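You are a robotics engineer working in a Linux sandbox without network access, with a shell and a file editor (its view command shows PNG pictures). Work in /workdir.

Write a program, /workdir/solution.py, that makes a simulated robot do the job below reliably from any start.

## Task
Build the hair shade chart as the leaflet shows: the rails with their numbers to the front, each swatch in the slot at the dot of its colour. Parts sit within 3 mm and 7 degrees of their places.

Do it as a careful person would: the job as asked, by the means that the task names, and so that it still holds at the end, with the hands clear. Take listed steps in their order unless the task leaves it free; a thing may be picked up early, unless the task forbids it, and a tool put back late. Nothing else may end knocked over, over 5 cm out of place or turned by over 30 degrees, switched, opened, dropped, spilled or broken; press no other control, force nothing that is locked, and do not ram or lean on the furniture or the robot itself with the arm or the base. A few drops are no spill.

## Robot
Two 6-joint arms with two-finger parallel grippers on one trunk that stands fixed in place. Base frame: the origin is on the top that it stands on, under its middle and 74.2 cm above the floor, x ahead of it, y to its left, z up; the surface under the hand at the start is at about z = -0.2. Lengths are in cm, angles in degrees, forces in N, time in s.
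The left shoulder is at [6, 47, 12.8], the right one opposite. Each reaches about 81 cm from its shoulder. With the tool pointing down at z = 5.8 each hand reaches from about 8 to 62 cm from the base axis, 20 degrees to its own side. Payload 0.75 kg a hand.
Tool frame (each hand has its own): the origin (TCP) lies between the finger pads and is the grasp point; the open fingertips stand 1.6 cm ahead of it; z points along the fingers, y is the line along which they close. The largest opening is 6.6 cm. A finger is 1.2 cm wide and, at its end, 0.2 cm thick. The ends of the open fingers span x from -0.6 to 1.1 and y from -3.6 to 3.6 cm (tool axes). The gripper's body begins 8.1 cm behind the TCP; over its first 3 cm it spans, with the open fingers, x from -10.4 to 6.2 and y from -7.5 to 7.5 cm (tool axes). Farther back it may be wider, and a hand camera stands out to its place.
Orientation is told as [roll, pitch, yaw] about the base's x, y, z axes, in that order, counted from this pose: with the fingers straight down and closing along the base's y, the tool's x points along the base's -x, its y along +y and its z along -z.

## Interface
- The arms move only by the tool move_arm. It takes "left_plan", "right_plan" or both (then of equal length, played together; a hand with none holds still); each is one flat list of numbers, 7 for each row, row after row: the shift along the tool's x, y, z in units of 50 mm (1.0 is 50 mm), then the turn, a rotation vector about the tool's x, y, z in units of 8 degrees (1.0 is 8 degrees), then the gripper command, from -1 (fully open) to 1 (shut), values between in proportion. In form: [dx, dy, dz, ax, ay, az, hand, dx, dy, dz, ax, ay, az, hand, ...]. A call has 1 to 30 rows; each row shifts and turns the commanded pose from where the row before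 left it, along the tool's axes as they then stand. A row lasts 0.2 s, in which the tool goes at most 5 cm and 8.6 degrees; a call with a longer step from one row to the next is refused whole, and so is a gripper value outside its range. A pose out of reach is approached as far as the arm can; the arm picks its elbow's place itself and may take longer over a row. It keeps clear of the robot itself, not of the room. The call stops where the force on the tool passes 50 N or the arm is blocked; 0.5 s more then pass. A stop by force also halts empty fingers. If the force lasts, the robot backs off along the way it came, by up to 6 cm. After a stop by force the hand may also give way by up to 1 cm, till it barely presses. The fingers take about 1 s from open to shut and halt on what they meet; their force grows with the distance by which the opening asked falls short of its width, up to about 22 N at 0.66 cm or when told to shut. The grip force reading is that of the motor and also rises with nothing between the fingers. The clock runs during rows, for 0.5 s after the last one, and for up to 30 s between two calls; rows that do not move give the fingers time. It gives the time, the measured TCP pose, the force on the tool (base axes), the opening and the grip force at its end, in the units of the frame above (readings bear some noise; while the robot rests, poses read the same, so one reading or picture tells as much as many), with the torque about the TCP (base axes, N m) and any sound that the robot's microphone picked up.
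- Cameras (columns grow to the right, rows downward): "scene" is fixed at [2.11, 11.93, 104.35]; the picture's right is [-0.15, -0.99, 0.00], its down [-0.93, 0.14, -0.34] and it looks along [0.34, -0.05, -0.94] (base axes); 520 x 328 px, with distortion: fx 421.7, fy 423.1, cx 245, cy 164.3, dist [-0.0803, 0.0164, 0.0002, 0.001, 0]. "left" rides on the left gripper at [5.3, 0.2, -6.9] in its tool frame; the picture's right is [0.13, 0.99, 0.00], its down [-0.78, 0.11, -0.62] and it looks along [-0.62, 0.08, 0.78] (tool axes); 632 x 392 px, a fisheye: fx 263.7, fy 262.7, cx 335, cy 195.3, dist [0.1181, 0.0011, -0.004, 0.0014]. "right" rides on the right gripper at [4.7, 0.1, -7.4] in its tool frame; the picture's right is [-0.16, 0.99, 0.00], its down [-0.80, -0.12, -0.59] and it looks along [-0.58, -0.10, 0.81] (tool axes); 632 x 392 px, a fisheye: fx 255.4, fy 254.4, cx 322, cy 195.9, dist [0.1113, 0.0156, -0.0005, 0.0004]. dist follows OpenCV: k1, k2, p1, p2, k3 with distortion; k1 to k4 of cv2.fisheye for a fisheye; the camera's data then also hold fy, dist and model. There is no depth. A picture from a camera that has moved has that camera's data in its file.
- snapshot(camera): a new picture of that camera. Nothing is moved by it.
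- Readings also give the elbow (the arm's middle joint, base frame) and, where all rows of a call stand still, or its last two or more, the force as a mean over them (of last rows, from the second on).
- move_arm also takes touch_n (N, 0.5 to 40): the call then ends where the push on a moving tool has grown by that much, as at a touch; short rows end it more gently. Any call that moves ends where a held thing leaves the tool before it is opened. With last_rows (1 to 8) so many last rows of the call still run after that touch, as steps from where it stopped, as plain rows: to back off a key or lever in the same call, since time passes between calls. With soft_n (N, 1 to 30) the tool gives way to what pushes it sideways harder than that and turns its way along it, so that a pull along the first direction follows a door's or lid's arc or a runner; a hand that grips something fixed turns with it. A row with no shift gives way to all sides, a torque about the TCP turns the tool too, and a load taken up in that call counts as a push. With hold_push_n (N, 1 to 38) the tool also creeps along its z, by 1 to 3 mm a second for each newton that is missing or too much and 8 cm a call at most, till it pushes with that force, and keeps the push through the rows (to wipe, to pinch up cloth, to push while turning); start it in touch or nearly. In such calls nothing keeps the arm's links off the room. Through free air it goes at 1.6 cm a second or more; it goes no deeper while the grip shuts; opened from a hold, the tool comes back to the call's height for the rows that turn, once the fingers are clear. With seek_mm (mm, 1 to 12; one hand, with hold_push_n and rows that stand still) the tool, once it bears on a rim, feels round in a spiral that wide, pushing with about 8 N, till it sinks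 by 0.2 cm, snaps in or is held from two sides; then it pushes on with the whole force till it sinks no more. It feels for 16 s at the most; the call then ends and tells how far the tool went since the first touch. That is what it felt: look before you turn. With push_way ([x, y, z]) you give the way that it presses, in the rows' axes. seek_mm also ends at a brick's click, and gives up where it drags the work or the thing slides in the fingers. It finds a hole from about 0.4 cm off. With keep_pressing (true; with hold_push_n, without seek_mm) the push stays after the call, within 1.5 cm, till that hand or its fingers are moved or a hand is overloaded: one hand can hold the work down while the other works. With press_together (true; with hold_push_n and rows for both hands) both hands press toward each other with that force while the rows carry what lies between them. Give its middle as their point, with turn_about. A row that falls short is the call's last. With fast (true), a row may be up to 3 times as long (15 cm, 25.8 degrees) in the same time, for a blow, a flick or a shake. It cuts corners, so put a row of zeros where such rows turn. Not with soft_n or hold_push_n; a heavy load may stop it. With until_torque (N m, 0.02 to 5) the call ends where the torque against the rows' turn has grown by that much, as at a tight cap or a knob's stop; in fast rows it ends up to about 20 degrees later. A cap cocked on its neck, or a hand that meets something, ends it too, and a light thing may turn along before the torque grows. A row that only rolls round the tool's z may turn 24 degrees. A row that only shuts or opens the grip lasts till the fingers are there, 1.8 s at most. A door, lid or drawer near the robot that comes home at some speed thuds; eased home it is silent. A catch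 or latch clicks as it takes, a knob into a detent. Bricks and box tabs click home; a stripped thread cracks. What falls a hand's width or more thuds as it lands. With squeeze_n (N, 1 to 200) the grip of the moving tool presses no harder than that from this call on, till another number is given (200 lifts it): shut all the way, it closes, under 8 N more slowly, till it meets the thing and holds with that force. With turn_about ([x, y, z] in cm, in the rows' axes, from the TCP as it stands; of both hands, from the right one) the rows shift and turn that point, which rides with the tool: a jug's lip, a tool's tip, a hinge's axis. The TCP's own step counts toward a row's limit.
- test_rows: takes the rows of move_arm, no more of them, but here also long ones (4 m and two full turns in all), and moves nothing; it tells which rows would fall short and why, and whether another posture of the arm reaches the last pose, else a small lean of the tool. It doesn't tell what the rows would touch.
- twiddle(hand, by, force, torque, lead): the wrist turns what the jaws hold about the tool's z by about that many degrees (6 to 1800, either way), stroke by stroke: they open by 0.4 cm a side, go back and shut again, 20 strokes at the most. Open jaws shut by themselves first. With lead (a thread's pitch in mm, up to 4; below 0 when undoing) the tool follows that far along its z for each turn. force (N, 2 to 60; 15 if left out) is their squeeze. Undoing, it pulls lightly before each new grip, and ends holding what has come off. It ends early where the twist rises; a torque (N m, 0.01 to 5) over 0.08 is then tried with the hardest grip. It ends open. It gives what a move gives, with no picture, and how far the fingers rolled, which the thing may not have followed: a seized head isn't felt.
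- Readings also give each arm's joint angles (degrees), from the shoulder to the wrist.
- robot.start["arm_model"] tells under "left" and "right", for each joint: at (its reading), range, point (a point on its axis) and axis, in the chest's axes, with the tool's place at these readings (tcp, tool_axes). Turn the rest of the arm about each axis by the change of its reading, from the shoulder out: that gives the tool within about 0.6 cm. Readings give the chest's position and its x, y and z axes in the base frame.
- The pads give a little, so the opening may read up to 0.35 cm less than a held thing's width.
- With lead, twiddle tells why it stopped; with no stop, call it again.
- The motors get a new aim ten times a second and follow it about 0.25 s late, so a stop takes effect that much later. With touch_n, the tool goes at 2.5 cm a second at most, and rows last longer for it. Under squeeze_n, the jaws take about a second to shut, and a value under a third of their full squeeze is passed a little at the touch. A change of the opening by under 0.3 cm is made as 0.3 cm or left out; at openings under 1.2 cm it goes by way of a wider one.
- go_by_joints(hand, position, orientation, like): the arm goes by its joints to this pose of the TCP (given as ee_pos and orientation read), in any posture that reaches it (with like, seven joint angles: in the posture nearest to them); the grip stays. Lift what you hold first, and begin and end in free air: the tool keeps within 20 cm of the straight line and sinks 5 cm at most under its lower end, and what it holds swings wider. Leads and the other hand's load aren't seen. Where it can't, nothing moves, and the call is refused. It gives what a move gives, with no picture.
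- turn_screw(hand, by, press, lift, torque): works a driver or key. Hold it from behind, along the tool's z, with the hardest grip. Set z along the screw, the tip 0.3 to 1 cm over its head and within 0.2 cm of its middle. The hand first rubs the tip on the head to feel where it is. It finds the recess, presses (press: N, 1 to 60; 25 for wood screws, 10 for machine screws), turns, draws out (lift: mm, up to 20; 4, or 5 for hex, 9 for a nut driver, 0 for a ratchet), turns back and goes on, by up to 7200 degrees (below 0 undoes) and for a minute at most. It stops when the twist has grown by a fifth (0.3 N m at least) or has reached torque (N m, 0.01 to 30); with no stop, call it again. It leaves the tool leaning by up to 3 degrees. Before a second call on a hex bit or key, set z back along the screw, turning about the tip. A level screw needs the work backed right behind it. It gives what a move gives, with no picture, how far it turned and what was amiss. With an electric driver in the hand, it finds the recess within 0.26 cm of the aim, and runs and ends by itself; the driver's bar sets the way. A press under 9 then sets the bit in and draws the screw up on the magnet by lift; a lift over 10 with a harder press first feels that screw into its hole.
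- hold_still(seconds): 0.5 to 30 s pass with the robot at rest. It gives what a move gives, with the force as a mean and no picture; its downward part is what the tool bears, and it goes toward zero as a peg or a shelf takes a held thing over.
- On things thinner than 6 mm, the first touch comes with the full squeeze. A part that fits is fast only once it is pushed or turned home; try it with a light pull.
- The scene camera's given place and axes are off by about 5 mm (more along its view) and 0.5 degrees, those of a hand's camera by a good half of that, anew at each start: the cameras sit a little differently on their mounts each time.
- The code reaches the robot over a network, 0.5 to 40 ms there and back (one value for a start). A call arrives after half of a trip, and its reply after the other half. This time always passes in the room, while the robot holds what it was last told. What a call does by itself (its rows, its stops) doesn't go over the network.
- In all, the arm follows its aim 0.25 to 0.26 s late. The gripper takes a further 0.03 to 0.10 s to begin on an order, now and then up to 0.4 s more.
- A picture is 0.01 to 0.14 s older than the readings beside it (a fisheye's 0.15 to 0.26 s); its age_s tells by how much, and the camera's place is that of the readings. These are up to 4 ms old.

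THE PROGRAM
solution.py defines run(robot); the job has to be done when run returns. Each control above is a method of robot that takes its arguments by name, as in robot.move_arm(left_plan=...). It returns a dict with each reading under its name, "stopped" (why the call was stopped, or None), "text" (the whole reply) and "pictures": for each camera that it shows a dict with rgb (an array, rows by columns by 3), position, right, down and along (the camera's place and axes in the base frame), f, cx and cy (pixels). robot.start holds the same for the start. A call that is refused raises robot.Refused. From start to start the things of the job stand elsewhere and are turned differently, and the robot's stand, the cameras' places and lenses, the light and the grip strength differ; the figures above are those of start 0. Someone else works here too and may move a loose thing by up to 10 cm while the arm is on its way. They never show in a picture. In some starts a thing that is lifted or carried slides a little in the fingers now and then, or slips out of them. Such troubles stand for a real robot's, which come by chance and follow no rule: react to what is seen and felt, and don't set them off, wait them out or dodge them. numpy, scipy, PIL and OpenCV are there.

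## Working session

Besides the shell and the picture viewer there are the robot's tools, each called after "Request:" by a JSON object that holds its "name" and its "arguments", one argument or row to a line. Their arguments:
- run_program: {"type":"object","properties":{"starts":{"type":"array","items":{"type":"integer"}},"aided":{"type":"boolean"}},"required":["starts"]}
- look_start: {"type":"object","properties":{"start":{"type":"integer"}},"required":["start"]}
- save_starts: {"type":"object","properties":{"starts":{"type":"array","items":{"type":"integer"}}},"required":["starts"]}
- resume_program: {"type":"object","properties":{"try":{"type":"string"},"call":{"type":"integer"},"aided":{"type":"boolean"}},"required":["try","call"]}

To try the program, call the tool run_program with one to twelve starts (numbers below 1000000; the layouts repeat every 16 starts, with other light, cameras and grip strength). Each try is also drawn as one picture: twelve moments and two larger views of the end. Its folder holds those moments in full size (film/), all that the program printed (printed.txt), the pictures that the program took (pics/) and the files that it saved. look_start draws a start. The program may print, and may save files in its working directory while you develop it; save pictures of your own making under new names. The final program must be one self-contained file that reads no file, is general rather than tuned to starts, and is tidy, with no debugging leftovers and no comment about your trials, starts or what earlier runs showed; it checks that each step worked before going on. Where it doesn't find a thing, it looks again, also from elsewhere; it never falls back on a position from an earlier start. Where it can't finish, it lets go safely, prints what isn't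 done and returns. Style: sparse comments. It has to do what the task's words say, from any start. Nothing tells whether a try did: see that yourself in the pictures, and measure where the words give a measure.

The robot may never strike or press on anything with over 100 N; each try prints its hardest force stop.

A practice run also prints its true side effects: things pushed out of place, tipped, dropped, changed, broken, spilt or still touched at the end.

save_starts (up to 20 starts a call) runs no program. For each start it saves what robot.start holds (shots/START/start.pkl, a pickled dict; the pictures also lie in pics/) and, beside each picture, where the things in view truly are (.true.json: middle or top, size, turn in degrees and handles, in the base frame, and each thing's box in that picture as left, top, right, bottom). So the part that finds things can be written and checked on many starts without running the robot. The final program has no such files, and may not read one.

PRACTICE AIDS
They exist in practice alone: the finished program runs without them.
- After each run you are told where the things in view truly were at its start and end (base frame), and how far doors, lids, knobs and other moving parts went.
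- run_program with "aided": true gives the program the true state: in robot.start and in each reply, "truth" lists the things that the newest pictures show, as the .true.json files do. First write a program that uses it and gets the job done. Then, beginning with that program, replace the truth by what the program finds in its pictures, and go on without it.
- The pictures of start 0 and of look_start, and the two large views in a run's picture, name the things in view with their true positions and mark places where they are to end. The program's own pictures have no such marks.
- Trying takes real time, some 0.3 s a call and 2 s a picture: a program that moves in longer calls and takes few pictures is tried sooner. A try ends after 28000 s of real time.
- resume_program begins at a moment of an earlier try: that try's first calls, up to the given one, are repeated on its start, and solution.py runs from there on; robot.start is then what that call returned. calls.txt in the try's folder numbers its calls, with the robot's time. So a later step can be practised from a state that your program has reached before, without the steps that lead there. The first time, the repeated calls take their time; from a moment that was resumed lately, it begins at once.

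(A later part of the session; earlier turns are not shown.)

```bash
cd /workdir && ls && wc -l src/*.py dev/*.py && cat src/10_geometry.py src/20_shapes.py
```

```text
dev
old
pics
runs
shots
solution.py
src
start0
tmp
   93 src/10_geometry.py
  173 src/20_shapes.py
  179 src/30_vision.py
  186 src/40_world.py
  188 src/50_arm.py
  227 src/60_find.py
  164 src/70_plan.py
  162 src/80_job.py
   74 dev/ba.py
    7 dev/ba_par.py
    9 dev/crop.py
   80 dev/debug.py
    8 dev/ed.py
   41 dev/lib.py
   23 dev/smoke.py
   13 dev/t1.py
    6 dev/t10.py
   11 dev/t11.py
   41 dev/t2.py
   31 dev/t3.py
   14 dev/t4.py
   13 dev/t5.py
    9 dev/t6.py
    4 dev/t7.py
    9 dev/t8.py
   17 dev/t9.py
    5 dev/tr.py
    9 dev/v.py
    9 dev/x1.py
   39 dev/x2.py
   46 dev/x3.py
    2 dev/x4.py
 1892 total
"""Builds the hair shade chart: the header sign, the three rails, then the swatches from the back row to the front.

The arms' readings are too coarse for the fits, so the hand cameras match edge models of all the parts, and one
Kalman filter keeps the parts' poses together with the errors of the arms. Lengths are in cm.
"""
import time
from itertools import combinations, product

import cv2
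import numpy as np
from scipy.ndimage import gaussian_filter1d
from scipy.optimize import linear_sum_assignment
from scipy.spatial import ConvexHull
from scipy.spatial.transform import Rotation

DEG = np.pi / 180
EX, EY, EZ = np.eye(3)
RANDOM = np.random.default_rng(0)


class Setback(Exception):
    """A step did not work."""


# ---------------------------------------------------------------- poses

def pose(R=None, p=(0, 0, 0)):
    T = np.eye(4)
    T[:3, 3] = p
    if R is not None:
        T[:3, :3] = R
    return T


def shift(p):
    return pose(None, p)


def turn(axis, degrees):
    return pose(cv2.Rodrigues(axis * degrees * DEG)[0])


def about_y(a):
    return np.array([[np.cos(a), 0, np.sin(a)], [0, 1, 0], [-np.sin(a), 0, np.cos(a)]])


def about_z(a):
    return np.array([[np.cos(a), -np.sin(a), 0], [np.sin(a), np.cos(a), 0], [0, 0, 1]])


def inv(T):
    return pose(T[:3, :3].T, -T[:3, :3].T @ T[:3, 3])


def apply(T, P):
    return np.asarray(P, float) @ T[:3, :3].T + T[:3, 3]


def scaled(T, factor):
    return pose(T[:3, :3], T[:3, 3] * factor)


def from_twist(x):
    return pose(cv2.Rodrigues(x[3:])[0], x[:3])


def to_twist(T):
    return np.r_[T[:3, 3], Rotation.from_matrix(T[:3, :3]).as_rotvec()]


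def adjoint(T):
    R, A = T[:3, :3], np.zeros((6, 6))
    A[:3, :3] = A[3:, 3:] = R
    A[:3, 3:] = np.cross(T[:3, 3], R.T).T
    return A


def unit(v):
    return v / (np.linalg.norm(v, axis=-1, keepdims=True) + 1e-12)


def yaw_of(T):
    return np.arctan2(-T[0, 1], T[1, 1]) / DEG


def tilt_of(T):
    return np.arccos(np.clip(T[2, 2], -1, 1)) / DEG


def spread(xy, z, tilt, yaw):
    return np.array([xy, xy, z, tilt * DEG, tilt * DEG, yaw * DEG])


# ---------------------------------------------------------------- the kit at its nominal size, and the hand
# Chart frame: origin on the mat under the stand's middle dot, x to the back, y to the left.

STEP_PITCH, STEP_TOPS = 5.02, (1.32, 3.34, 5.35)
GROOVE, GROOVE_DEPTH = np.array([8.6, 0, 6.86]), 1.66
PEG_Y, PEG_HEIGHT = 11.53, 1.23
RAIL_HALF, RAIL_HEIGHT = 1.887, 1.7
SLOTS = np.array([[0.41, 4.408 * j, RAIL_HEIGHT] for j in (2, 1, 0, -1, -2)])
SLOT_HALF, SLOT_DEPTH, DOT_X = 0.634, 1.22, -1.09
SIGN_HALF, SIGN_HEIGHT = 0.24, 10.72
FOOT_HALF, FOOT_HEIGHT = np.array([0.59, 0.875]), 2.98
TUFT = np.array([[3.0, 0.8], [4.0, 1.06], [5.1, 1.25], [6.1, 1.28], [7.0, 1.03]])
TIP = np.array([0.37, 0, 1.57])
DOWN = np.diag([-1.0, 1, -1, 1])


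class Shape:
    """Edge samples and convex solids of a thing. An edge's side is 1 if the face is the brighter, -1 if the darker."""

    def __init__(self):
        self.rows, self.solids, self.frames = np.zeros((0, 18)), [], []

    def edge(self, P, tangent, inward, face, side, slack, beyond=(0, 0, 0)):
        columns = [P, tangent, inward, face, beyond, (side, slack, len(self.rows))]
        self.rows = np.vstack([self.rows, np.hstack([np.broadcast_to(c, (len(P), 3)) for c in columns])])

    def line(self, a, b, inward, face, side, slack, beyond=(0, 0, 0)):
        a, b = np.array(a, float), np.array(b, float)
        n = int(np.ceil(3 + np.linalg.norm(b - a) / 0.7))
        self.edge(np.linspace(a, b, n + 2)[1:-1], (b - a) / n, inward, face, side, slack, beyond)

    def oval(self, centre, rx, ry, side, slack, n=12):
        a = (np.arange(n) + 0.5) * 2 * np.pi / n
        out = np.c_[rx * np.cos(a), ry * np.sin(a), 0 * a]
        tangent = np.c_[-rx * np.sin(a), ry * np.cos(a), 0 * a] * 2 * np.pi / n
        self.edge(centre + out, tangent, -unit(out), EZ, side, slack)

    def opening(self, centre, hx, hy, slack):
        for out, along in ((hx * EX, hy * EY), (-hx * EX, hy * EY), (hy * EY, hx * EX), (-hy * EY, hx * EX)):
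            self.line(centre + out - along, centre + out + along, -unit(out), EZ, -1, slack)

    def solid(self, corners, pitch=0.5):
        """Keeps a convex solid as its planes and as points along its edges."""
        corners = np.array(corners, float)
        planes = ConvexHull(corners).equations
        planes = planes[np.unique(planes.round(4), axis=0, return_index=True)[1]]
        on = np.abs(corners @ planes[:, :3].T + planes[:, 3]) < 1e-6
        self.solids.append(planes)
        self.frames.append(np.vstack([corners] + [
            np.linspace(corners[i], corners[j], int(np.linalg.norm(corners[i] - corners[j]) / pitch) + 2)[1:-1]
            for i, j in combinations(range(len(corners)), 2) if (on[i] & on[j]).sum() > 1]))

    def block(self, lo, hi):
        self.solid(list(product(*zip(lo, hi))))

    def outline(self, lo, hi, slack, top=0, walls=0, creases=False):
        """The outline of a box; with creases, the whole rim of its top counts too."""
        mid, half = np.add(lo, hi) / 2, np.subtract(hi, lo) / 2
        faces = [s * e for e in (EX, EY, EZ) for s in (1, -1)]
        for face, other in product(faces, faces):
            side = top if face[2] > 0 else walls
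            if face @ other == 0 and side is not None:
                at, along = mid + half * (face + other), half * np.cross(face, other)
                self.line(at - along, at + along, -other, face, side, slack,
                          (0, 0, 0) if creases and face[2] > 0 else other)

    def box(self, lo, hi, *style):
        self.block(lo, hi)
        self.outline(lo, hi, *style)


def stand_shape():
    s, half = Shape(), 12.895
    xs, zs = (-7.455, -2.477, 2.534, 7.545, 9.66), (*STEP_TOPS, GROOVE[2])
    for i, z in enumerate(zs):
        s.block((xs[i], -half, 0), (xs[i + 1], half, z))
        for y in (half, -half):
            out = np.sign(y) * EY
            s.line((xs[i], y, z), (xs[i + 1], y, z), -out, EZ, -1, 0.04, out)
            s.line((xs[i], y, z), (xs[i], y, zs[i - 1] if i else 0), -out, -EX, -1, 0.04, out)
            s.line((xs[i], y, 0), (xs[i + 1], y, 0), EZ, out, -1, 0.06, -EZ)
    for i, z in enumerate(STEP_TOPS):
        x = (i - 1) * STEP_PITCH
        s.oval(np.array([x, 0, z]), 0.79, 0.79, 1, 0.01, 16)
        for y in (PEG_Y, -PEG_Y):
            s.oval(np.array([x, y, z + PEG_HEIGHT]), 0.345, 0.345, 1, 0.03, 8)
            s.block((x - 0.3, y - 0.3, z), (x + 0.3, y + 0.3, z + PEG_HEIGHT + 0.25))
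    s.line((xs[0], -half, 0), (xs[0], half, 0), EZ, -EX, -1, 0.06, -EZ)
    s.line((xs[0], -half, zs[0]), (xs[0], half, zs[0]), EX, EZ, -1, 0.04, -EX)
    s.line((xs[4], -half, zs[3]), (xs[4], half, zs[3]), -EX, EZ, -1, 0.04, EX)
    s.opening(GROOVE, 0.32, 10.1, 0.02)
    return s


def bench_shape():
    """The racks, the sign's holder, the room that the leaflet takes and the mat."""
    s = Shape()
    for x in (-8.2, 0.31, 8.83):
        s.box((x - 1.395, -40.47, 0), (x + 1.395, -16.89, 0.96), 0.05, -1, -1)
    s.box((10.85, 18.08, 0), (13.82, 40.06, 2.23), 0.06, -1, -1)
    s.solid([(x + 0.33 * z, y, z) for x, y, z in product((17, 19), (-30, 20), (0, 36))], 4)
    s.outline((-14.1, -42.9, -0.3), (15.66, 42.9, 0), 0.15, 0, None, True)
    return s


def rail_shape():
    s = Shape()
    s.box((-RAIL_HALF, -12.65, 0), (RAIL_HALF, 12.65, RAIL_HEIGHT), 0.02, 1, None, True)
    for slot in SLOTS:
        s.opening(slot, SLOT_HALF, 0.936, 0.01)
        s.oval(np.r_[DOT_X, slot[1], RAIL_HEIGHT + 0.06], 0.566, 0.566, 0, 0.01)
    for y in (PEG_Y, -PEG_Y):
        s.oval(np.array([0, y, RAIL_HEIGHT]), 0.41, 0.41, -1, 0.01)
    return s


def sign_shape():
    s = Shape()
    s.box((-SIGN_HALF, -10, 0), (SIGN_HALF, 10, SIGN_HEIGHT), 0.02, 1, 0, True)
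    s.line((-SIGN_HALF, -10, 7.47), (-SIGN_HALF, 10, 7.47), EZ, -EX, -1, 0.02)
    return s


def tuft_surface(a, z):
    """Points and normals on the tuft, by angle and height."""
    r, slope = np.interp(z, *TUFT.T), np.interp(z + 0.2, *TUFT.T) / 0.4 - np.interp(z - 0.2, *TUFT.T) / 0.4
    return (np.stack(np.broadcast_arrays(0.53 * r * np.cos(a), r * np.sin(a), z), -1),
            unit(np.stack(np.broadcast_arrays(np.cos(a) / 0.53, np.sin(a), -slope), -1)))


def swatch_shape():
    s, heights, facet = Shape(), np.linspace(3.4, 6.8, 7), np.pi / 12
    s.box((*-FOOT_HALF, 0), (*FOOT_HALF, FOOT_HEIGHT), 0.015)
    s.oval(7.03 * EZ, 0.348, 0.678, 1, 0.03)
    for a, way in product(np.arange(24) * facet, (0.5, -0.5)):
        P, out = tuft_surface(a, heights)
        s.edge(P, 4 * (tuft_surface(a, heights + 0.1)[0] - P), -out, tuft_surface(a + way * facet, heights)[1], 0, 0.06,
               tuft_surface(a - way * facet, heights)[1])
    s.solid(np.vstack([tuft_surface(np.arange(8) * np.pi / 4, z)[0] for z in (3.2, 5.5, 6.95)]), 1.3)
    return s


def finger_shape(gap, scale):
    """Both fingers in the tool frame, with the outline of their ends."""
    s = Shape()
    for sign in (1, -1):
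        def at(points):
            return (np.array(points) + [0, gap / 2, 0]) * [1, sign, 1] * scale
        near, far, far_root, outer, outer_root = at([(0.88, -0.02, 1.57), (-0.13, -0.02, 1.57), (-1.38, 0.33, -1.92),
                                                     (0.88, 0.1, 1.57), (1.37, 1.36, -1.08)])
        s.line(near, far, sign * EY, EX - EZ, -1, 0.01)
        s.line(far, far_root, sign * EY, EX - EZ, -1, 0.01)
        s.line(outer, outer_root, -EX, EX - EZ, -1, 0.03)
        sections = [list(product(*spans)) for spans in (
            ((-0.15, 0.9), (-0.02, 0.2), [1.6]), ((-2.0, 2.3), (0.42, 2.5), [-3.5]),
            ((-2.4, 3.2), (0.55, 2.7), [-5.2]), ((-2.0, 2.6), (0.6, 2.7), [-8.1]))]
        for lower, upper in zip(sections, sections[1:]):
            s.solid(at(lower + upper))
    return s


def body_shape(camera, scale):
    """The rest of the hand: slide, camera, bracket and wrist."""
    s = Shape()
    for lo, hi in (((-2.0, -7.5, -11.2), (2.6, 7.5, -7.3)), (camera + (-2.5, -1.2, -2.5), camera + (1.4, 1.2, 0.2)),
                   ((-10.6, -2.4, -14.5), (-2.0, 2.4, -10.2)), ((-4, -4, -24), (4, 4, -11.2))):
        s.block(np.multiply(lo, scale), np.multiply(hi, scale))
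    return s


BENCH, STAND, RAIL, SIGN, SWATCH = bench_shape(), stand_shape(), rail_shape(), sign_shape(), swatch_shape()
```

```bash
cd /workdir && cat src/30_vision.py src/40_world.py
```

```text
# ---------------------------------------------------------------- pictures

BINS, EDGE_BIAS = 16, 0.2


class View:
    """One picture of a hand camera."""

    def __init__(self, picture):
        self.rgb = np.asarray(picture['rgb'], np.float32)
        self.focal = np.array([picture['f'], picture.get('fy', picture['f'])])
        self.centre = np.array([picture['cx'], picture['cy']])
        self.dist = np.asarray(picture['dist'], float)
        axes = np.array([picture['right'], picture['down'], picture['along']]).T
        self.read = pose(Rotation.from_matrix(axes).as_matrix(), picture['position'])
        self.size = np.array(self.rgb.shape[1::-1])
        self.free = cv2.circle(np.zeros(self.rgb.shape[:2], np.uint8), tuple(map(int, self.centre)),
                               int(0.49 * self.size[0]) - 4, 1, -1)
        self.free[:4] = self.free[-4:] = self.free[:, :4] = self.free[:, -4:] = 0
        self.camera = self.beside_fingers = self._chamfer = None
        self.screens = []

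    def project(self, P):
        r = np.hypot(P[..., 0], P[..., 1]) + 1e-9
        t = np.arctan2(r, P[..., 2])
        t2, k = t * t, self.dist
        bent = t * (1 + t2 * (k[0] + t2 * (k[1] + t2 * (k[2] + t2 * k[3]))))
        return P[..., :2] * (bent / r)[..., None] * self.focal + self.centre

    def pixel(self, uv):
        at = np.clip(np.rint(uv).astype(int), 0, self.size - 1)
        return at[..., 1], at[..., 0]

    def contains(self, uv):
        return self.free[self.pixel(uv)] > 0

    def pick(self, image, uv):
        flat = uv.reshape(len(uv), -1, 2).astype(np.float32)
        out = cv2.remap(image, flat[..., 0], flat[..., 1], cv2.INTER_LINEAR, borderMode=cv2.BORDER_REPLICATE)
        return out.reshape(*uv.shape[:-1], 3)

    def chamfer(self, uv, normal, side):
        """Distance in pixels to the nearest edge of the picture that runs the same way."""
        if self._chamfer is None:
            smooth = cv2.GaussianBlur(np.sqrt(self.rgb + 8) * 22, (0, 0), 0.9)
            gx, gy = cv2.Sobel(smooth, cv2.CV_32F, 1, 0), cv2.Sobel(smooth, cv2.CV_32F, 0, 1)
            best = (gx * gx + gy * gy).argmax(2)[..., None]
            gx, gy = (np.take_along_axis(g, best, 2)[..., 0] for g in (gx, gy))
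            edges = cv2.Canny(gx.astype(np.int16), gy.astype(np.int16), 22, 40, L2gradient=True) > 0
            angle = np.arctan2(gy, gx)
            maps = np.array([cv2.distanceTransform(
                (~(edges & (np.cos(angle - k * 2 * np.pi / BINS) > 0.92))).astype(np.uint8), cv2.DIST_L2, 3)
                for k in range(BINS)])
            maps = np.rint(np.minimum(maps, 85) * 3).astype(np.uint8)
            self._chamfer = np.concatenate([maps, np.minimum(maps, np.roll(maps, BINS // 2, 0))])
        angle = np.arctan2(normal[..., 1], normal[..., 0]) + np.pi * (side < 0)
        k = np.rint(angle * BINS / (2 * np.pi)).astype(int) % BINS + BINS * (side == 0)
        return self._chamfer[(k, *self.pixel(uv))] / 3

    def edge_offsets(self, uv, normal, side, reach):
        """How far along each normal the edge lies (pixels), and how distinct it is (0 to 1)."""
        steps = np.arange(-np.ceil(reach) - 3, np.ceil(reach) + 3.1, 0.5)
        along = normal[:, ::-1] * [1, -1]
        grid = (uv[:, None, None] + steps[:, None, None] * normal[:, None, None]
                + np.array([-1.3, 0, 1.3])[:, None] * along[:, None, None])
        slope = 2 * gaussian_filter1d(self.pick(self.rgb, grid).mean(2), 1.4, axis=1, order=1)
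        strength = np.sqrt((slope ** 2).mean(2))
        strength *= side[:, None] * slope.mean(2) > -0.3 * strength
        a, b, c = strength[:, :-2], strength[:, 1:-1], strength[:, 2:]
        steps = steps[1:-1]
        merit = np.sqrt(b) * np.exp(-0.7 * (steps / reach) ** 2) * ((b >= a) & (b > c) & (np.abs(steps) <= reach))
        k = merit.argmax(1)
        a, b, c, merit = (v[np.arange(len(k)), k] for v in (a, b, c, merit))
        offset = steps[k] + 0.25 * np.clip((a - c) / np.minimum(a - 2 * b + c, -1e-6), -1, 1)
        return offset, np.clip((b - 2) / 6, 0, 1) * (merit > 0)


def hidden(points, eye, planes):
    """Which points a convex solid hides from the eye."""
    start = points @ planes[:, :3].T + planes[:, 3] + 0.02
    end = planes[:, :3] @ eye + planes[:, 3] + 0.02
    with np.errstate(divide='ignore', invalid='ignore'):
        t = start / (start - end)
    enter = np.where(start > 0, np.where(end > 0, 2, t), 0).max(1)
    leave = np.where((start <= 0) & (end > 0), t, 1).min(1)
    return enter < leave


def unhidden(points, eye, screens):
    ok = np.ones(len(points), bool)
    for shape, T in screens:
        local, lens = apply(inv(T), points), apply(inv(T), eye)
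        for planes in shape.solids:
            ok &= ~hidden(local, lens, planes)
    return ok


def facing(rows, eyes):
    """Which edge samples show from each eye: marks on a face that is turned to it, and outlines."""
    P, face, beyond = rows[:, 0:3], rows[:, 9:12], rows[:, 12:15]
    least = 0.1 * np.linalg.norm(eyes, axis=-1, keepdims=True) * ~beyond.any(1)
    return (eyes @ face.T - (P * face).sum(1) > least) & (eyes @ beyond.T <= (P * beyond).sum(1))


class Edges:
    """The edge samples of a thing that a picture should show."""

    def __init__(self, view, rows):
        self.view, self.P, self.tangent, self.inward = view, rows[:, 0:3], rows[:, 3:6], rows[:, 6:9]
        self.side, self.slack, self.group = rows[:, 15], rows[:, 16], rows[:, 17].astype(int)

    def project(self, placed):
        view = self.view
        T = inv(view.camera) @ placed
        P = apply(T, self.P)
        self.uv = view.project(P)
        D = np.stack([(view.project(P + 1e-4 * e) - self.uv) * 1e4 for e in np.eye(3)], 2)
        tangent = np.einsum('nij,nj->ni', D, self.tangent @ T[:3, :3].T)
        self.normal = across(tangent, np.einsum('nij,nj->ni', D, self.inward @ T[:3, :3].T))
        self.share = np.minimum(np.linalg.norm(tangent, axis=1) / 4, 1)
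        self.zoom = view.focal[0] / np.linalg.norm(P, axis=1)
        D = D @ view.camera[:3, :3].T
        self.flow = np.concatenate([D, np.cross(apply(placed, self.P)[:, None], D)], 2)
        return self

    def measure(self, reach):
        """Finds the edges nearby and sums up what they tell of a twist of the thing."""
        offset, distinct = self.view.edge_offsets(self.uv, self.normal, self.side, reach)
        offset += EDGE_BIAS * self.side
        self.ok = distinct * np.clip(1 - (offset / (1.2 * reach)) ** 2, 0, 1) ** 2
        weight = self.ok * self.share
        self.found, self.expected = weight.sum(), self.share.sum()
        weight /= 0.4 ** 2 + np.bincount(self.group, weight)[self.group] * ((self.slack * self.zoom) ** 2 + 0.1 ** 2)
        J = np.einsum('ni,nij->nj', self.normal, self.flow)
        self.information, self.pull = J.T @ (J * weight[:, None]), J.T @ (weight * offset)
        return self


def across(tangent, inward):
    normal = unit(tangent[:, ::-1] * [1, -1])
    return normal * np.sign((normal * inward).sum(1))[:, None]


def visible_edges(view, placed, screens):
    """For each shape and pose, its edges in the picture, or None."""
    eye, kept = view.camera[:3, 3], []
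    for shape, T in placed:
        rows = shape.rows[facing(shape.rows, apply(inv(T), eye))]
        kept.append(rows[view.contains(view.project(apply(inv(view.camera) @ T, rows[:, :3])))])
    ok = unhidden(np.vstack([apply(T, rows[:, :3]) for (_, T), rows in zip(placed, kept)]), eye,
                  placed + screens + view.screens)
    return [Edges(view, rows[k]).project(T) if k.sum() > 3 else None
            for (_, T), rows, k in zip(placed, kept, np.split(ok, np.cumsum([len(rows) for rows in kept])))]


def lock_on(edges, covariance):
    """The likely twist that lays these edges best on those of their picture."""
    uv, normal, side, flow, share = (np.concatenate([getattr(e, name) for e in edges])
                                     for name in ('uv', 'normal', 'side', 'flow', 'share'))
    k = RANDOM.permutation(len(uv))[:300]
    values, vectors = np.linalg.eigh(covariance)
    modes = vectors * np.sqrt(np.maximum(values, 1e-12))
    _, sizes, order = np.linalg.svd((flow[k] @ modes).reshape(-1, 6) / np.sqrt(len(k)), full_matrices=False)
    modes = modes @ order.T
    flow, best, pixels = (flow[k] @ modes).reshape(-1, 6), np.zeros((1, 6)), sizes[0]
    while pixels > 1:
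        z = np.vstack([best, RANDOM.choice(best, 1200) + RANDOM.normal(size=(1200, 6)) * np.minimum(1, pixels / sizes)])
        d = edges[0].view.chamfer(uv[k] + (z @ flow.T).reshape(len(z), -1, 2), normal[k], side[k])
        merit = (1 / (1 + (d / max(2, 0.4 * pixels)) ** 2)) @ share[k] / share[k].sum() - 0.003 * (z ** 2).sum(1)
        best, pixels = z[np.argsort(-merit)[:12]], 0.6 * pixels
    return modes @ best[0]


def colours_at(view, points, screens):
    uv = view.project(apply(inv(view.camera), points))
    ok = view.contains(uv) & unhidden(points, view.camera[:3, 3], screens + view.screens)
    return view.rgb[view.pixel(uv[ok])]


# ---------------------------------------------------------------- what is known of the things

RESTING = spread(0.12, 0.01, 0.1, 3)


class Filter:
    """Mean and covariance of everything that is estimated."""

    def __init__(self):
        self.x, self.P = np.zeros(0), np.zeros((0, 0))

    def add(self, sigma):
        n, m = len(self.x), len(sigma)
        self.x, self.P = np.pad(self.x, (0, m)), np.pad(self.P, (0, m))
        block = np.arange(n, n + m)
        self.renew(block, sigma)
        return block

    def renew(self, block, sigma, kept=0.0):
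        self.x[block] *= kept
        self.P[block] *= kept
        self.P[:, block] *= kept
        self.P[block, block] += (1 - kept ** 2) * np.square(sigma)

    def jacobian(self, function, block):
        """How the pose that a function gives moves, as a twist in the chart frame, with the state."""
        A, back = np.zeros((6, len(self.x))), inv(function())
        for i in block:
            self.x[i] += 1e-6
            D = function() @ back
            self.x[i] -= 1e-6
            A[:, i] = np.r_[D[:3, 3], D[2, 1], D[0, 2], D[1, 0]] * 1e6
        return A

    def explain(self, A, twist):
        self.x += self.P @ A.T @ np.linalg.solve(A @ self.P @ A.T + 1e-10 * np.eye(6), twist)

    def observe(self, A, miss, sigma):
        gain = self.P @ A.T @ np.linalg.inv(A @ self.P @ A.T + np.diag(np.square(sigma)))
        self.x += gain @ miss
        self.P -= gain @ A @ self.P

    def solve(self, prior, measured):
        """One Gauss-Newton step on pairs of edges and their Jacobians; returns the covariance after it."""
        H = sum((A.T @ e.information @ A for e, A in measured), 0 * self.P)
        P = np.linalg.solve(np.eye(len(self.x)) + self.P @ H, self.P)
        self.x = prior + P @ (sum(A.T @ e.pull for e, A in measured) + H @ (self.x - prior))
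        return (P + P.T) / 2


class Thing:
    """A part. Its pose counts from the hand that holds it, if one does."""

    def __init__(self, state, name, shape, parent=None, seat=None):
        self.state, self.name, self.shape, self.block = state, name, shape, state.add(np.zeros(6))
        self.parent, self.seat = parent, seat
        self.rest = self.holder = None
        self.mounted, self.match, self.seen = False, 0, 0

    def local(self):
        return self.rest @ from_twist(self.state.x[self.block])

    def pose(self):
        return self.holder.hand() @ self.local() if self.holder else self.local()

    def home(self):
        return self.parent.pose() @ shift(self.seat)

    def put(self, T, sigma):
        self.rest, self.holder = T, None
        self.state.renew(self.block, sigma)

    def pass_to(self, holder):
        T, before, F = self.pose(), self.jacobian(), np.eye(len(self.state.x))
        self.rest, self.holder = inv(holder.hand()) @ T if holder else T, holder
        F[self.block] += adjoint(inv(T)) @ (before - self.jacobian())
        self.state.P = F @ self.state.P @ F.T

    def clamp(self, grip):
        """Shut pads hold the grip's frame midway between them and square to them."""
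        T = self.local() @ grip
        A = adjoint(shift(-T[:3, 3])) @ self.state.jacobian(self.local, self.block)
        self.state.observe(A[[1, 5]], [-T[1, 3], T[0, 0] / T[1, 0]], (0.04, 0.3 * DEG))

    def jacobian(self):
        return self.state.jacobian(self.pose, np.r_[self.block, self.holder.block] if self.holder else self.block)


class World:
    """The chart frame. It keeps the kit's nominal size, so the robot is scaled in it."""

    def __init__(self, robot):
        self.robot, self.state, self.origin = robot, Filter(), np.eye(4)
        self.block = self.state.add(np.r_[spread(1.5, 0.6, 0.05, 3), 0.025])
        self.arms = self.left, self.right = [Arm(self, name) for name in ('left', 'right')]
        self.bench, self.stand = Thing(self.state, 'bench', BENCH), Thing(self.state, 'stand', STAND)
        self.bench.put(np.eye(4), np.zeros(6))
        self.stand.put(np.eye(4), spread(0.03, 0, 0, 0.1))
        self.sign = Thing(self.state, 'header sign', SIGN, self.stand, GROOVE - GROOVE_DEPTH * EZ)
        self.rails = [Thing(self.state, name + ' rail', RAIL, self.stand, ((i - 1) * STEP_PITCH, 0, STEP_TOPS[i] + 0.07))
                      for i, name in enumerate(SHADES)]
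        self.rows = [[Thing(self.state, name + ' swatch', SWATCH, rail) for name in shades]
                     for rail, shades in zip(self.rails, SHADES.values())]
        self.swatches = sum(self.rows, [])
        self.things = [self.bench, self.stand, self.sign] + self.rails + self.swatches

    def scale(self):
        return 1.035 + self.state.x[self.block[6]]

    def base(self):
        return from_twist(self.state.x[self.block[:6]]) @ scaled(self.origin, self.scale())

    def from_base(self, T):
        return self.base() @ scaled(T, self.scale())

    def to_base(self, T):
        return scaled(inv(self.base()) @ T, 1 / self.scale())

    def other(self, arm):
        return self.left if arm is self.right else self.right

    def known(self):
        return [thing for thing in self.things if thing.rest is not None]

    def placed(self, but=()):
        return [(thing.shape, thing.pose()) for thing in self.known() if thing not in but]

    def family(self, parent):
        return [parent] + [kin for t in self.known() if t.mounted and t.parent is parent for kin in self.family(t)]

    def loosen(self, things, sigma, frame):
        """Allows for a common movement of some things, told in a frame of the chart."""
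        A = np.vstack([adjoint(inv(thing.pose()) @ frame) * sigma for thing in things])
        block = np.concatenate([thing.block for thing in things])
        self.state.P[np.ix_(block, block)] += A @ A.T

    def look(self, arm):
        view = arm.snapshot()
        self.fuse(view, arm)
        return view

    def fuse(self, view, arm):
        """Updates the state from a picture, and notes for each thing how well it matched."""
        state, prior, other = self.state, self.state.x.copy(), self.other(arm)

        def sight(things):
            view.camera = arm.camera()
            view.screens = arm.parts(arm.hand())[:1] + other.parts(other.hand())
            edges = visible_edges(view, [(t.shape, t.pose()) for t in things], self.placed(things))
            return {thing: e for thing, e in zip(things, edges) if e}

        def relative(things):
            camera = state.jacobian(arm.camera, arm.block)
            return {thing: thing.jacobian() - camera for thing in things}

        def blur(e, A):
            return abs(np.einsum('nij,jk,nik->n', e.flow, A @ state.P @ A.T, e.flow).mean()) ** 0.5

        for thing in self.things:
            thing.match = thing.seen = 0
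        edges = sight(self.known())
        A = relative([self.stand])[self.stand]
        resting = [e for thing, e in edges.items() if not thing.holder]
        if resting and min(blur(e, A) for e in resting) > 1.5:
            state.explain(A, lock_on(resting, A @ state.P @ A.T))
            edges = sight(self.known())
        for thing in list(edges):
            A = state.jacobian(thing.pose, thing.block)
            for part in (1, 0.3):
                if thing in edges and part * blur(edges[thing], A) > 2:
                    state.explain(A, lock_on([edges.pop(thing)], part ** 2 * A @ state.P @ A.T))
                    edges.update(sight([thing]))
        for reach in (4, 3, 2.5, 2):
            if reach > 2.5:
                jacobians = relative(edges)
            for thing, e in edges.items():
                e.project(thing.pose()).measure(reach)
                thing.match, thing.seen = e.found / e.expected, e.expected
            P = state.solve(prior, [(e, jacobians[thing]) for thing, e in edges.items() if thing.match > 0.35])
            view.camera = arm.camera()
        state.P, view.edges = P, edges
        for thing in self.known():
            thing.rest = thing.local()
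            state.x[thing.block] = 0
```

```bash
cd /workdir && cat src/50_arm.py src/70_plan.py
```

```text
# ---------------------------------------------------------------- the arms

REACH = 59.4
WOBBLE = np.array([0.025, 0.025, 0.04, 0.04, 0.04, 0.05]) * DEG


class Chain:
    """An arm's kinematics in the base frame. Joints: waist, shoulder, elbow, forearm, wrist, twist."""

    def __init__(self, start, name):
        model = start['arm_model'][name]
        shoulder, elbow, wrist = np.array(model['point'])[[1, 3, 5]]
        self.shoulder = shoulder @ np.array(start['chest axes']) + start['chest position']
        self.upper, self.fore = np.linalg.norm(elbow - shoulder), np.linalg.norm(wrist - elbow)
        self.wrist = np.array(model['tool_axes']) @ (wrist - model['tcp'])

    def forward(self, q):
        upper = about_z(q[0]) @ about_y(q[1])
        fore = upper @ about_y(q[2])
        R = fore @ about_z(q[3]) @ about_y(q[4]) @ about_z(q[5])
        return pose(R, self.shoulder + self.upper * upper[:, 2] + self.fore * fore[:, 2] - R @ self.wrist)

    def inverse(self, T):
        v, a, b = apply(T, self.wrist) - self.shoulder, self.upper, self.fore
        waist, elbow = np.arctan2(v[1], v[0]), np.arccos(np.clip((v @ v - a * a - b * b) / (2 * a * b), -1, 1))
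        shoulder = np.arctan2(np.hypot(v[0], v[1]), v[2]) - np.arctan2(b * np.sin(elbow), a + b * np.cos(elbow))
        R = (about_z(waist) @ about_y(shoulder + elbow)).T @ T[:3, :3]
        return np.array([waist, shoulder, elbow, np.arctan2(R[1, 2], R[0, 2]), np.arccos(np.clip(R[2, 2], -1, 1)),
                         np.arctan2(R[2, 1], -R[2, 0])])

    def stretch(self, T):
        return np.linalg.norm(apply(T, self.wrist) - self.shoulder)

    def within_reach(self, T):
        out = apply(T, self.wrist) - self.shoulder
        return shift(unit(out) * min(0, REACH + 0.35 - np.linalg.norm(out))) @ T

    def line(self, first, last, speed):
        """Joint angles, row by row, along a straight way that starts and ends gently."""
        start, end = self.forward(first), self.within_reach(self.forward(last))
        last = self.inverse(end)
        n = int(max(np.linalg.norm((end - start)[:3, 3]), np.linalg.norm(last - first) / 2 / DEG) / speed) + 3
        return [self.inverse(self.within_reach(pose(self.forward(first + t * (last - first))[:3, :3],
                                                    (start + t * (end - start))[:3, 3])))
                for t in (1 - np.cos(np.linspace(0, np.pi, n)[1:])) / 2]


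def read_pose(position, orientation):
    return pose(Rotation.from_euler('xyz', orientation, degrees=True).as_matrix(), position) @ DOWN


class Arm:
    """Moves a hand to poses of the chart frame, allowing for the errors and the friction of its joints."""

    def __init__(self, world, name):
        self.world, self.robot, self.state, self.name = world, world.robot, world.state, name
        self.side = 1 if name == 'left' else -1
        self.chain = Chain(self.robot.start, name)
        self.offsets = self.state.add(np.array([1.0, 0.5, 0.6, 2.5, 2.0, 2.2]) * DEG)
        self.wobble = self.state.add(WOBBLE)
        self.bracket = self.state.add(spread(0.25, 0.42, 0.25, 0.25))
        self.block = np.r_[world.block, self.offsets, self.wobble, self.bracket]
        self.grip, self.shapes, self.friction, self.way = -1.0, {}, np.ones(6), np.zeros(6)
        self.aim, angles = self.readings(self.robot.start)
        self.q = self.chain.inverse(self.aim)
        self.zero, self.mount = self.q - angles, inv(self.aim) @ View(self.robot.start['pictures'][name]).read
        self.note(self.robot.start)

    def readings(self, reply):
        angles = np.array(reply[self.name + '_joint angles'])[[0, 1, 3, 4, 5, 6]] * DEG
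        return (read_pose(reply[self.name + '_ee_pos'], reply[self.name + '_orientation']),
                angles * [-self.side, 1, 1, -self.side, 1, -self.side])

    def note(self, reply):
        """Takes in a reply. Pose and joint angles are both rounded, and together they tell more than each."""
        self.gap, self.force = reply[self.name + '_finger_gap'], np.array(reply[self.name + '_wrist_force'])
        T, angles = self.readings(reply)
        q = self.chain.inverse(T)
        J = np.array([to_twist(inv(T) @ self.chain.forward(q + 1e-5 * e)) for e in np.eye(6)]) * 1e5
        J[:, :3] *= 0.1 * DEG / 0.01
        self.joints = q + np.linalg.solve(J @ J.T + np.eye(6), angles + self.zero - q)
        self.read(self.joints)

    def read(self, q):
        self.state.renew(self.wobble, WOBBLE, np.exp(-np.abs(q - self.q).max() / (20 * DEG)))
        self.q = q

    def hand(self, q=None):
        x = self.state.x
        return self.world.from_base(self.chain.forward((self.q if q is None else q) + x[self.offsets] + x[self.wobble]))

    def joints_for(self, T):
        return self.chain.inverse(self.world.to_base(T)) - self.state.x[self.offsets] - self.state.x[self.wobble]

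    def tips(self):
        return self.hand() @ shift(TIP * self.world.scale())

    def camera(self):
        return self.hand() @ scaled(self.mount @ from_twist(self.state.x[self.bracket]), self.world.scale())

    def parts(self, hand, gap=None):
        """The shapes of the fingers and of the rest of the hand, at a pose."""
        key = round(20 * (self.gap if gap is None else gap)) / 20, round(self.world.scale(), 2)
        if key not in self.shapes:
            self.shapes[key] = finger_shape(*key), body_shape(self.mount[:3, 3], key[1])
        return [(shape, hand) for shape in self.shapes[key]]

    def snapshot(self):
        time.sleep(0.3)
        view = View(self.robot.snapshot(camera=self.name)['pictures'][self.name])
        self.read(self.chain.inverse(view.read @ inv(self.mount)))
        return view

    def sight_fingers(self, views):
        """Finds the camera's place on the hand from the fingers, which stay dark in the brightest of many pictures."""
        view, state = self.snapshot(), self.state
        view.rgb = np.max([v.rgb for v in views + [view]], 0)
        rows, prior = finger_shape(self.gap, self.world.scale()).rows, state.x.copy()
        view.camera, edges = self.camera(), Edges(view, rows)
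        A = -state.jacobian(self.camera, self.bracket)
        state.explain(A, lock_on([edges.project(self.hand())], A @ state.P @ A.T))
        for reach in (6, 4, 3, 2):
            view.camera = self.camera()
            P = state.solve(prior, [(edges.project(self.hand()).measure(reach), A)])
        if edges.found > 0.5 * edges.expected:
            state.P = P
        else:
            state.x = prior
        return edges

    def play(self, q):
        """Middle and half width of the band in which each joint's command moves while friction holds the joint."""
        load = 0.55 * np.sin(q[1]) + 0.45 * np.sin(q[1] + q[2])
        return (DEG * np.array([0, 0.3 - 1.85 * load, -0.55, 0, -0.17, 0]),
                DEG * np.array([0.26, 0.1 + 0.85 * load, 0.48, 0.08, 0.2, 0.3]) * self.friction)

    def jump(self, position, orientation):
        self.note(self.robot.go_by_joints(hand=self.name, position=list(position), orientation=list(orientation)))
        self.aim = read_pose(position, orientation)

    def send(self, aims, **options):
        """Commands these poses of the base frame, one a row where the steps allow it."""
        rows = []
        for aim in aims + aims[-1:]:
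            step = to_twist(inv(self.aim) @ aim)
            for left in range(int(max(np.linalg.norm(step[:3]) / 4.8, np.linalg.norm(step[3:]) / 8 / DEG)) + 1, 0, -1):
                step = to_twist(inv(self.aim) @ aim) / left
                self.aim = self.aim @ from_twist(step)
                rows += [*np.round(step[:3] / 5, 7), *np.round(step[3:] / DEG / 8, 7), self.grip]
        for i in range(0, len(rows), 210):
            reply = self.robot.move_arm(**{self.name + '_plan': [float(v) for v in rows[i:i + 210]]}, **options)
            self.note(reply)
            if reply['stopped']:
                self.settle(0, np.zeros(6))
                raise Setback(reply['stopped'])

    def settle(self, slack, way):
        """Takes the command, which drifts and is not told, to lie at this place in each joint's band."""
        self.aim, self.way = self.chain.forward(self.joints + self.play(self.joints)[0] + slack), way

    def path(self, goals, speed, first):
        path = [first]
        for goal in goals:
            path += self.chain.line(path[-1], self.joints_for(goal), speed)
        return path

    def go(self, *goals, speed=2.5, free=True):
        """Moves straight from pose to pose, at so many cm a row. In free air the outcome corrects the friction."""
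        chain, path, aims = self.chain, self.path(goals, speed, self.joints), []
        slack = chain.inverse(self.aim) - path[0] - self.play(path[0])[0]
        for before, q in zip(path, path[1:]):
            middle, half = self.play(q)
            slack = np.clip(slack + 15 * (q - before), -half, half)
            aims.append(chain.forward(q + middle + slack))
        self.send(aims, **({'touch_n': 22} if speed < 0.6 else {}))
        if free:
            way = np.trunc(slack / half) * ((self.joints - path[0]) * slack > 0.09 * DEG * half)
            if np.abs(q - path[0]).max() < 6 * DEG:
                self.friction *= 1 + 0.2 * (way * self.way < 0) * np.clip((q - self.joints) * way / half, -1, 1)
            self.settle(slack, np.where(way, way, self.way))

    def set_gap(self, gap):
        """Sets the opening that the next rows ask for."""
        self.grip = float(np.clip(1 - gap / self.world.scale() / 3.3, -1, 1))

    def open(self, gap):
        self.set_gap(gap)
        self.send([self.aim])
# ---------------------------------------------------------------- planning


class Solids:
    """Shapes at their poses, for telling how near they come to others."""

    def __init__(self, placed):
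        self.points = [apply(T, frame) for shape, T in placed for frame in shape.frames]
        self.planes = [planes @ inv(T) for shape, T in placed for planes in shape.solids]
        self.lo, self.hi = np.array([(P.min(0), P.max(0)) for P in self.points]).transpose(1, 0, 2)

    def room(self, placed, most=1.2):
        other = Solids(placed)
        gaps = np.maximum(self.lo[:, None] - other.hi, other.lo - self.hi[:, None]).max(2)
        for i, j in zip(*np.nonzero(gaps < most)):
            if gaps[i, j] < most:
                pairs = (self.points[i], other.planes[j]), (other.points[j], self.planes[i])
                most = min(most, max(gaps[i, j], min(outside(*pair).min() for pair in pairs)))
        return most


class Hold:
    """A way to hold a part. In the grip's frame the fingers close along x and lean along y, away from their arm.

    The camera rides on the arm's side if camera is 1, and on the other one if it is -1.
    """

    def __init__(self, grip, width, spare, lean, camera, cost):
        self.grip, self.width, self.gap, self.lean, self.camera, self.cost = grip, width, width + spare, lean, camera, cost

    def hand(self, arm, T):
        return (T @ self.grip @ turn(EX, -arm.side * self.lean) @ turn(EZ, -90 * arm.side * self.camera) @ DOWN
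                @ shift(-TIP * arm.world.scale()))

    def depth(self, shape, T):
        """How far the fingertips reach below the part's top."""
        return apply(T, np.vstack(shape.frames))[:, 2].max() - (T @ self.grip)[2, 3]


def holds_for(shape):
    if shape is SIGN:
        return [Hold(shift((0, y, SIGN_HEIGHT - 2)), 2 * SIGN_HALF, 2.0, lean, camera, abs(lean - 5) / 15 + y / 3 - camera / 2)
                for y, lean, camera in product((0, 2, 4, 6), (0, 10, 18, 25, 32, 40), (1, -1))]
    if shape is RAIL:
        wall = SLOTS[0, 0] - SLOT_HALF + RAIL_HALF
        ways = list(product((0, SLOTS[1, 1]), (0, 6, 12, 20), (1, -1)))
        return ([Hold(shift((0, y, 0.7)), 2 * RAIL_HALF, 0.8, lean, camera, lean / 15 + y / 3 - camera / 2)
                 for y, lean, camera in ways]
                + [Hold(shift((wall / 2 - RAIL_HALF, y - lean / 90, 0.85 + lean / 70)), wall, 0.8, lean, camera,
                        lean / 10 + y / 3 - camera / 2) for y, lean, camera in ways])
    return [Hold(shift(z * EZ), 2 * FOOT_HALF[0], spare, lean, camera, abs(lean - 10) / 20 + z / 2 - spare - camera)
            for z, spare, lean, camera in product((2.1, 4.6), (1.0, 0.6), (-10, 0, 10, 18, 25, 32), (1, -1))]


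class Fit:
    """How a kind of part goes home.

    Slanted by a roll and a pitch, it lands with its first lead point near the mouth, is drawn to a stop and is then
    levelled, keeping one of the rolls. The mouth lies rim above the seat.
    """

    def __init__(self, leads, rim, slant, rolls, landing, stop, swing, aim):
        self.leads, self.rim, self.slant, self.rolls = np.array(leads), rim, slant, rolls
        self.landing, self.stop, self.swing, self.aim = np.array(landing), np.array(stop), swing, aim

    def pose(self, home, aside, height, slant):
        lead = self.leads[0]
        return home @ shift(lead + (*aside, self.rim + height)) @ turn(EY, -slant[0]) @ turn(EX, slant[1]) @ shift(-lead)

    def depth(self, roll):
        return min(self.rim - 0.25, 0.1 + 5 / (roll + 1))

    def miss(self, thing):
        """Where the lead points are, counted from their mouths."""
        return apply(inv(thing.home()) @ thing.pose(), self.leads) - self.leads - self.rim * EZ


def fit_of(shape, arm):
    s = arm.side
    if shape is SIGN:
        return Fit([-10 * s * EY, 10 * s * EY], GROOVE_DEPTH, (0, 4 * s), (0,), (0, 0.7 * s), (0, -0.25 * s), 0.12, 0.05)
    if shape is RAIL:
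        return Fit([-PEG_Y * s * EY, PEG_Y * s * EY], 1.42, (0, 3 * s), (0, 3, 6), (0, 0), (0, 0), 0.1, 0.08)
    return Fit([(-FOOT_HALF[0], FOOT_HALF[1] * s, 0)], SLOT_DEPTH, (8, -6 * s), (0, 3, 5, 7, 9), (0.3, -0.35 * s),
               (-0.3, 0.3 * s), 0, 0.15)


def reaches(arm, hand):
    q = arm.joints_for(hand)
    return (arm.chain.stretch(arm.chain.forward(q)) < REACH and abs(q[5]) < 168 * DEG and 15 * DEG < q[4] < 122 * DEG
            and abs(q[3]) < 100 * DEG)


def approach_cost(arm, shape, hold, poses, obstacles):
    """How tight it is for the hand at these poses of a part and on the way up from the first."""
    rise = hold.depth(shape, poses[0]) + 1.5
    hands = [hold.hand(arm, T) for T in poses + [shift(z * EZ) @ poses[0] for z in (1.2, 2.5, rise)]]
    if not all(reaches(arm, hand) for hand in hands):
        return np.inf
    room = obstacles.room(sum((arm.parts(hand, hold.gap) for hand in hands), []), 0.5)
    return 25 * (0.5 - room) ** 2 + 30 * max(0, 0.05 - room)


class Plan:
    def __init__(self, cost, arm=None, hold=None, spot=None, roll=0):
        self.cost, self.arm, self.hold, self.spot, self.roll = cost, arm, hold, spot, roll


def plan_carry(world, arm, thing, source, spot=None):
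    """The best way for an arm to bring a part from a pose to its home, or else to a spot on the mat."""
    obstacles, best, ends = Solids(world.placed([thing])), Plan(np.inf), [(0, [spot])]
    if spot is None:
        fit, home = fit_of(thing.shape, arm), thing.home()
        ends = [(roll, [fit.pose(home, (0, 0), -fit.depth(roll), (roll, 0)),
                        fit.pose(home, fit.landing, -0.3, (max(roll, fit.slant[0]), fit.slant[1]))]) for roll in fit.rolls]
    for hold in sorted(holds_for(thing.shape), key=lambda hold: hold.cost):
        if hold.cost >= best.cost:
            break
        first = hold.cost + approach_cost(arm, thing.shape, hold, [source], obstacles)
        for roll, poses in ends:
            if first + roll / 5 < best.cost:
                cost = first + roll / 5 + approach_cost(arm, thing.shape, hold, poses, obstacles)
                best = min(best, Plan(cost, arm, hold, spot, roll), key=lambda plan: plan.cost)
    return best


def plan_step(world, thing):
    """The next carry for a part: home if an arm can do that well, or else to a spot for the other arm."""
    source = thing.pose()
    arms = [arm for arm in world.arms if arm.side * source[1, 3] > -13]
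    best = min((plan_carry(world, arm, thing, source) for arm in arms), key=lambda plan: plan.cost)
    if best.cost > 3.5 and thing.shape is SWATCH:
        obstacles = Solids(world.placed([thing]))
        for spot in (shift((-11.5, y, 0)) for y in (-2, -8, 4)):
            if obstacles.room([(thing.shape, spot)]) > 1:
                plan = min((plan_carry(world, arm, thing, source, spot) for arm in arms), key=lambda plan: plan.cost)
                plan.cost += 3.5 + min(plan_carry(world, arm, thing, spot).cost for arm in world.arms)
                return min(best, plan, key=lambda plan: plan.cost)
    return best


def raised(hand, height):
    return shift(max(0, height - apply(hand, TIP)[2]) * EZ) @ hand


def route(world, arm, goal):
    """The stops of a low way to a pose on which the hand and its load keep clear of everything."""
    start, other = arm.hand(), world.other(arm)
    load = [thing for thing in world.things if thing.holder is arm]
    obstacles, tried = Solids(world.placed(load) + other.parts(other.hand())), []
    for height in np.arange(min(max(apply(start, TIP)[2], apply(goal, TIP)[2]), 21), 27, 2.5):
        for via in ((), (-3, 14 * arm.side), (-2, 27 * arm.side)):
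            stops = [raised(start, height), raised(goal, height)]
            if via:
                stops[1:1] = [pose(stop[:3, :3], (*via, stop[2, 3])) for stop in stops]
            path = arm.path(stops[1:], 2.0, arm.joints_for(stops[0]))
            room = obstacles.room([part for hand in map(arm.hand, path) for part in
                                   arm.parts(hand) + [(thing.shape, hand @ thing.local()) for thing in load]])
            if room > 1:
                return stops + [goal]
            tried.append((room, stops))
    return max(tried, key=lambda trial: trial[0])[1] + [goal]
```

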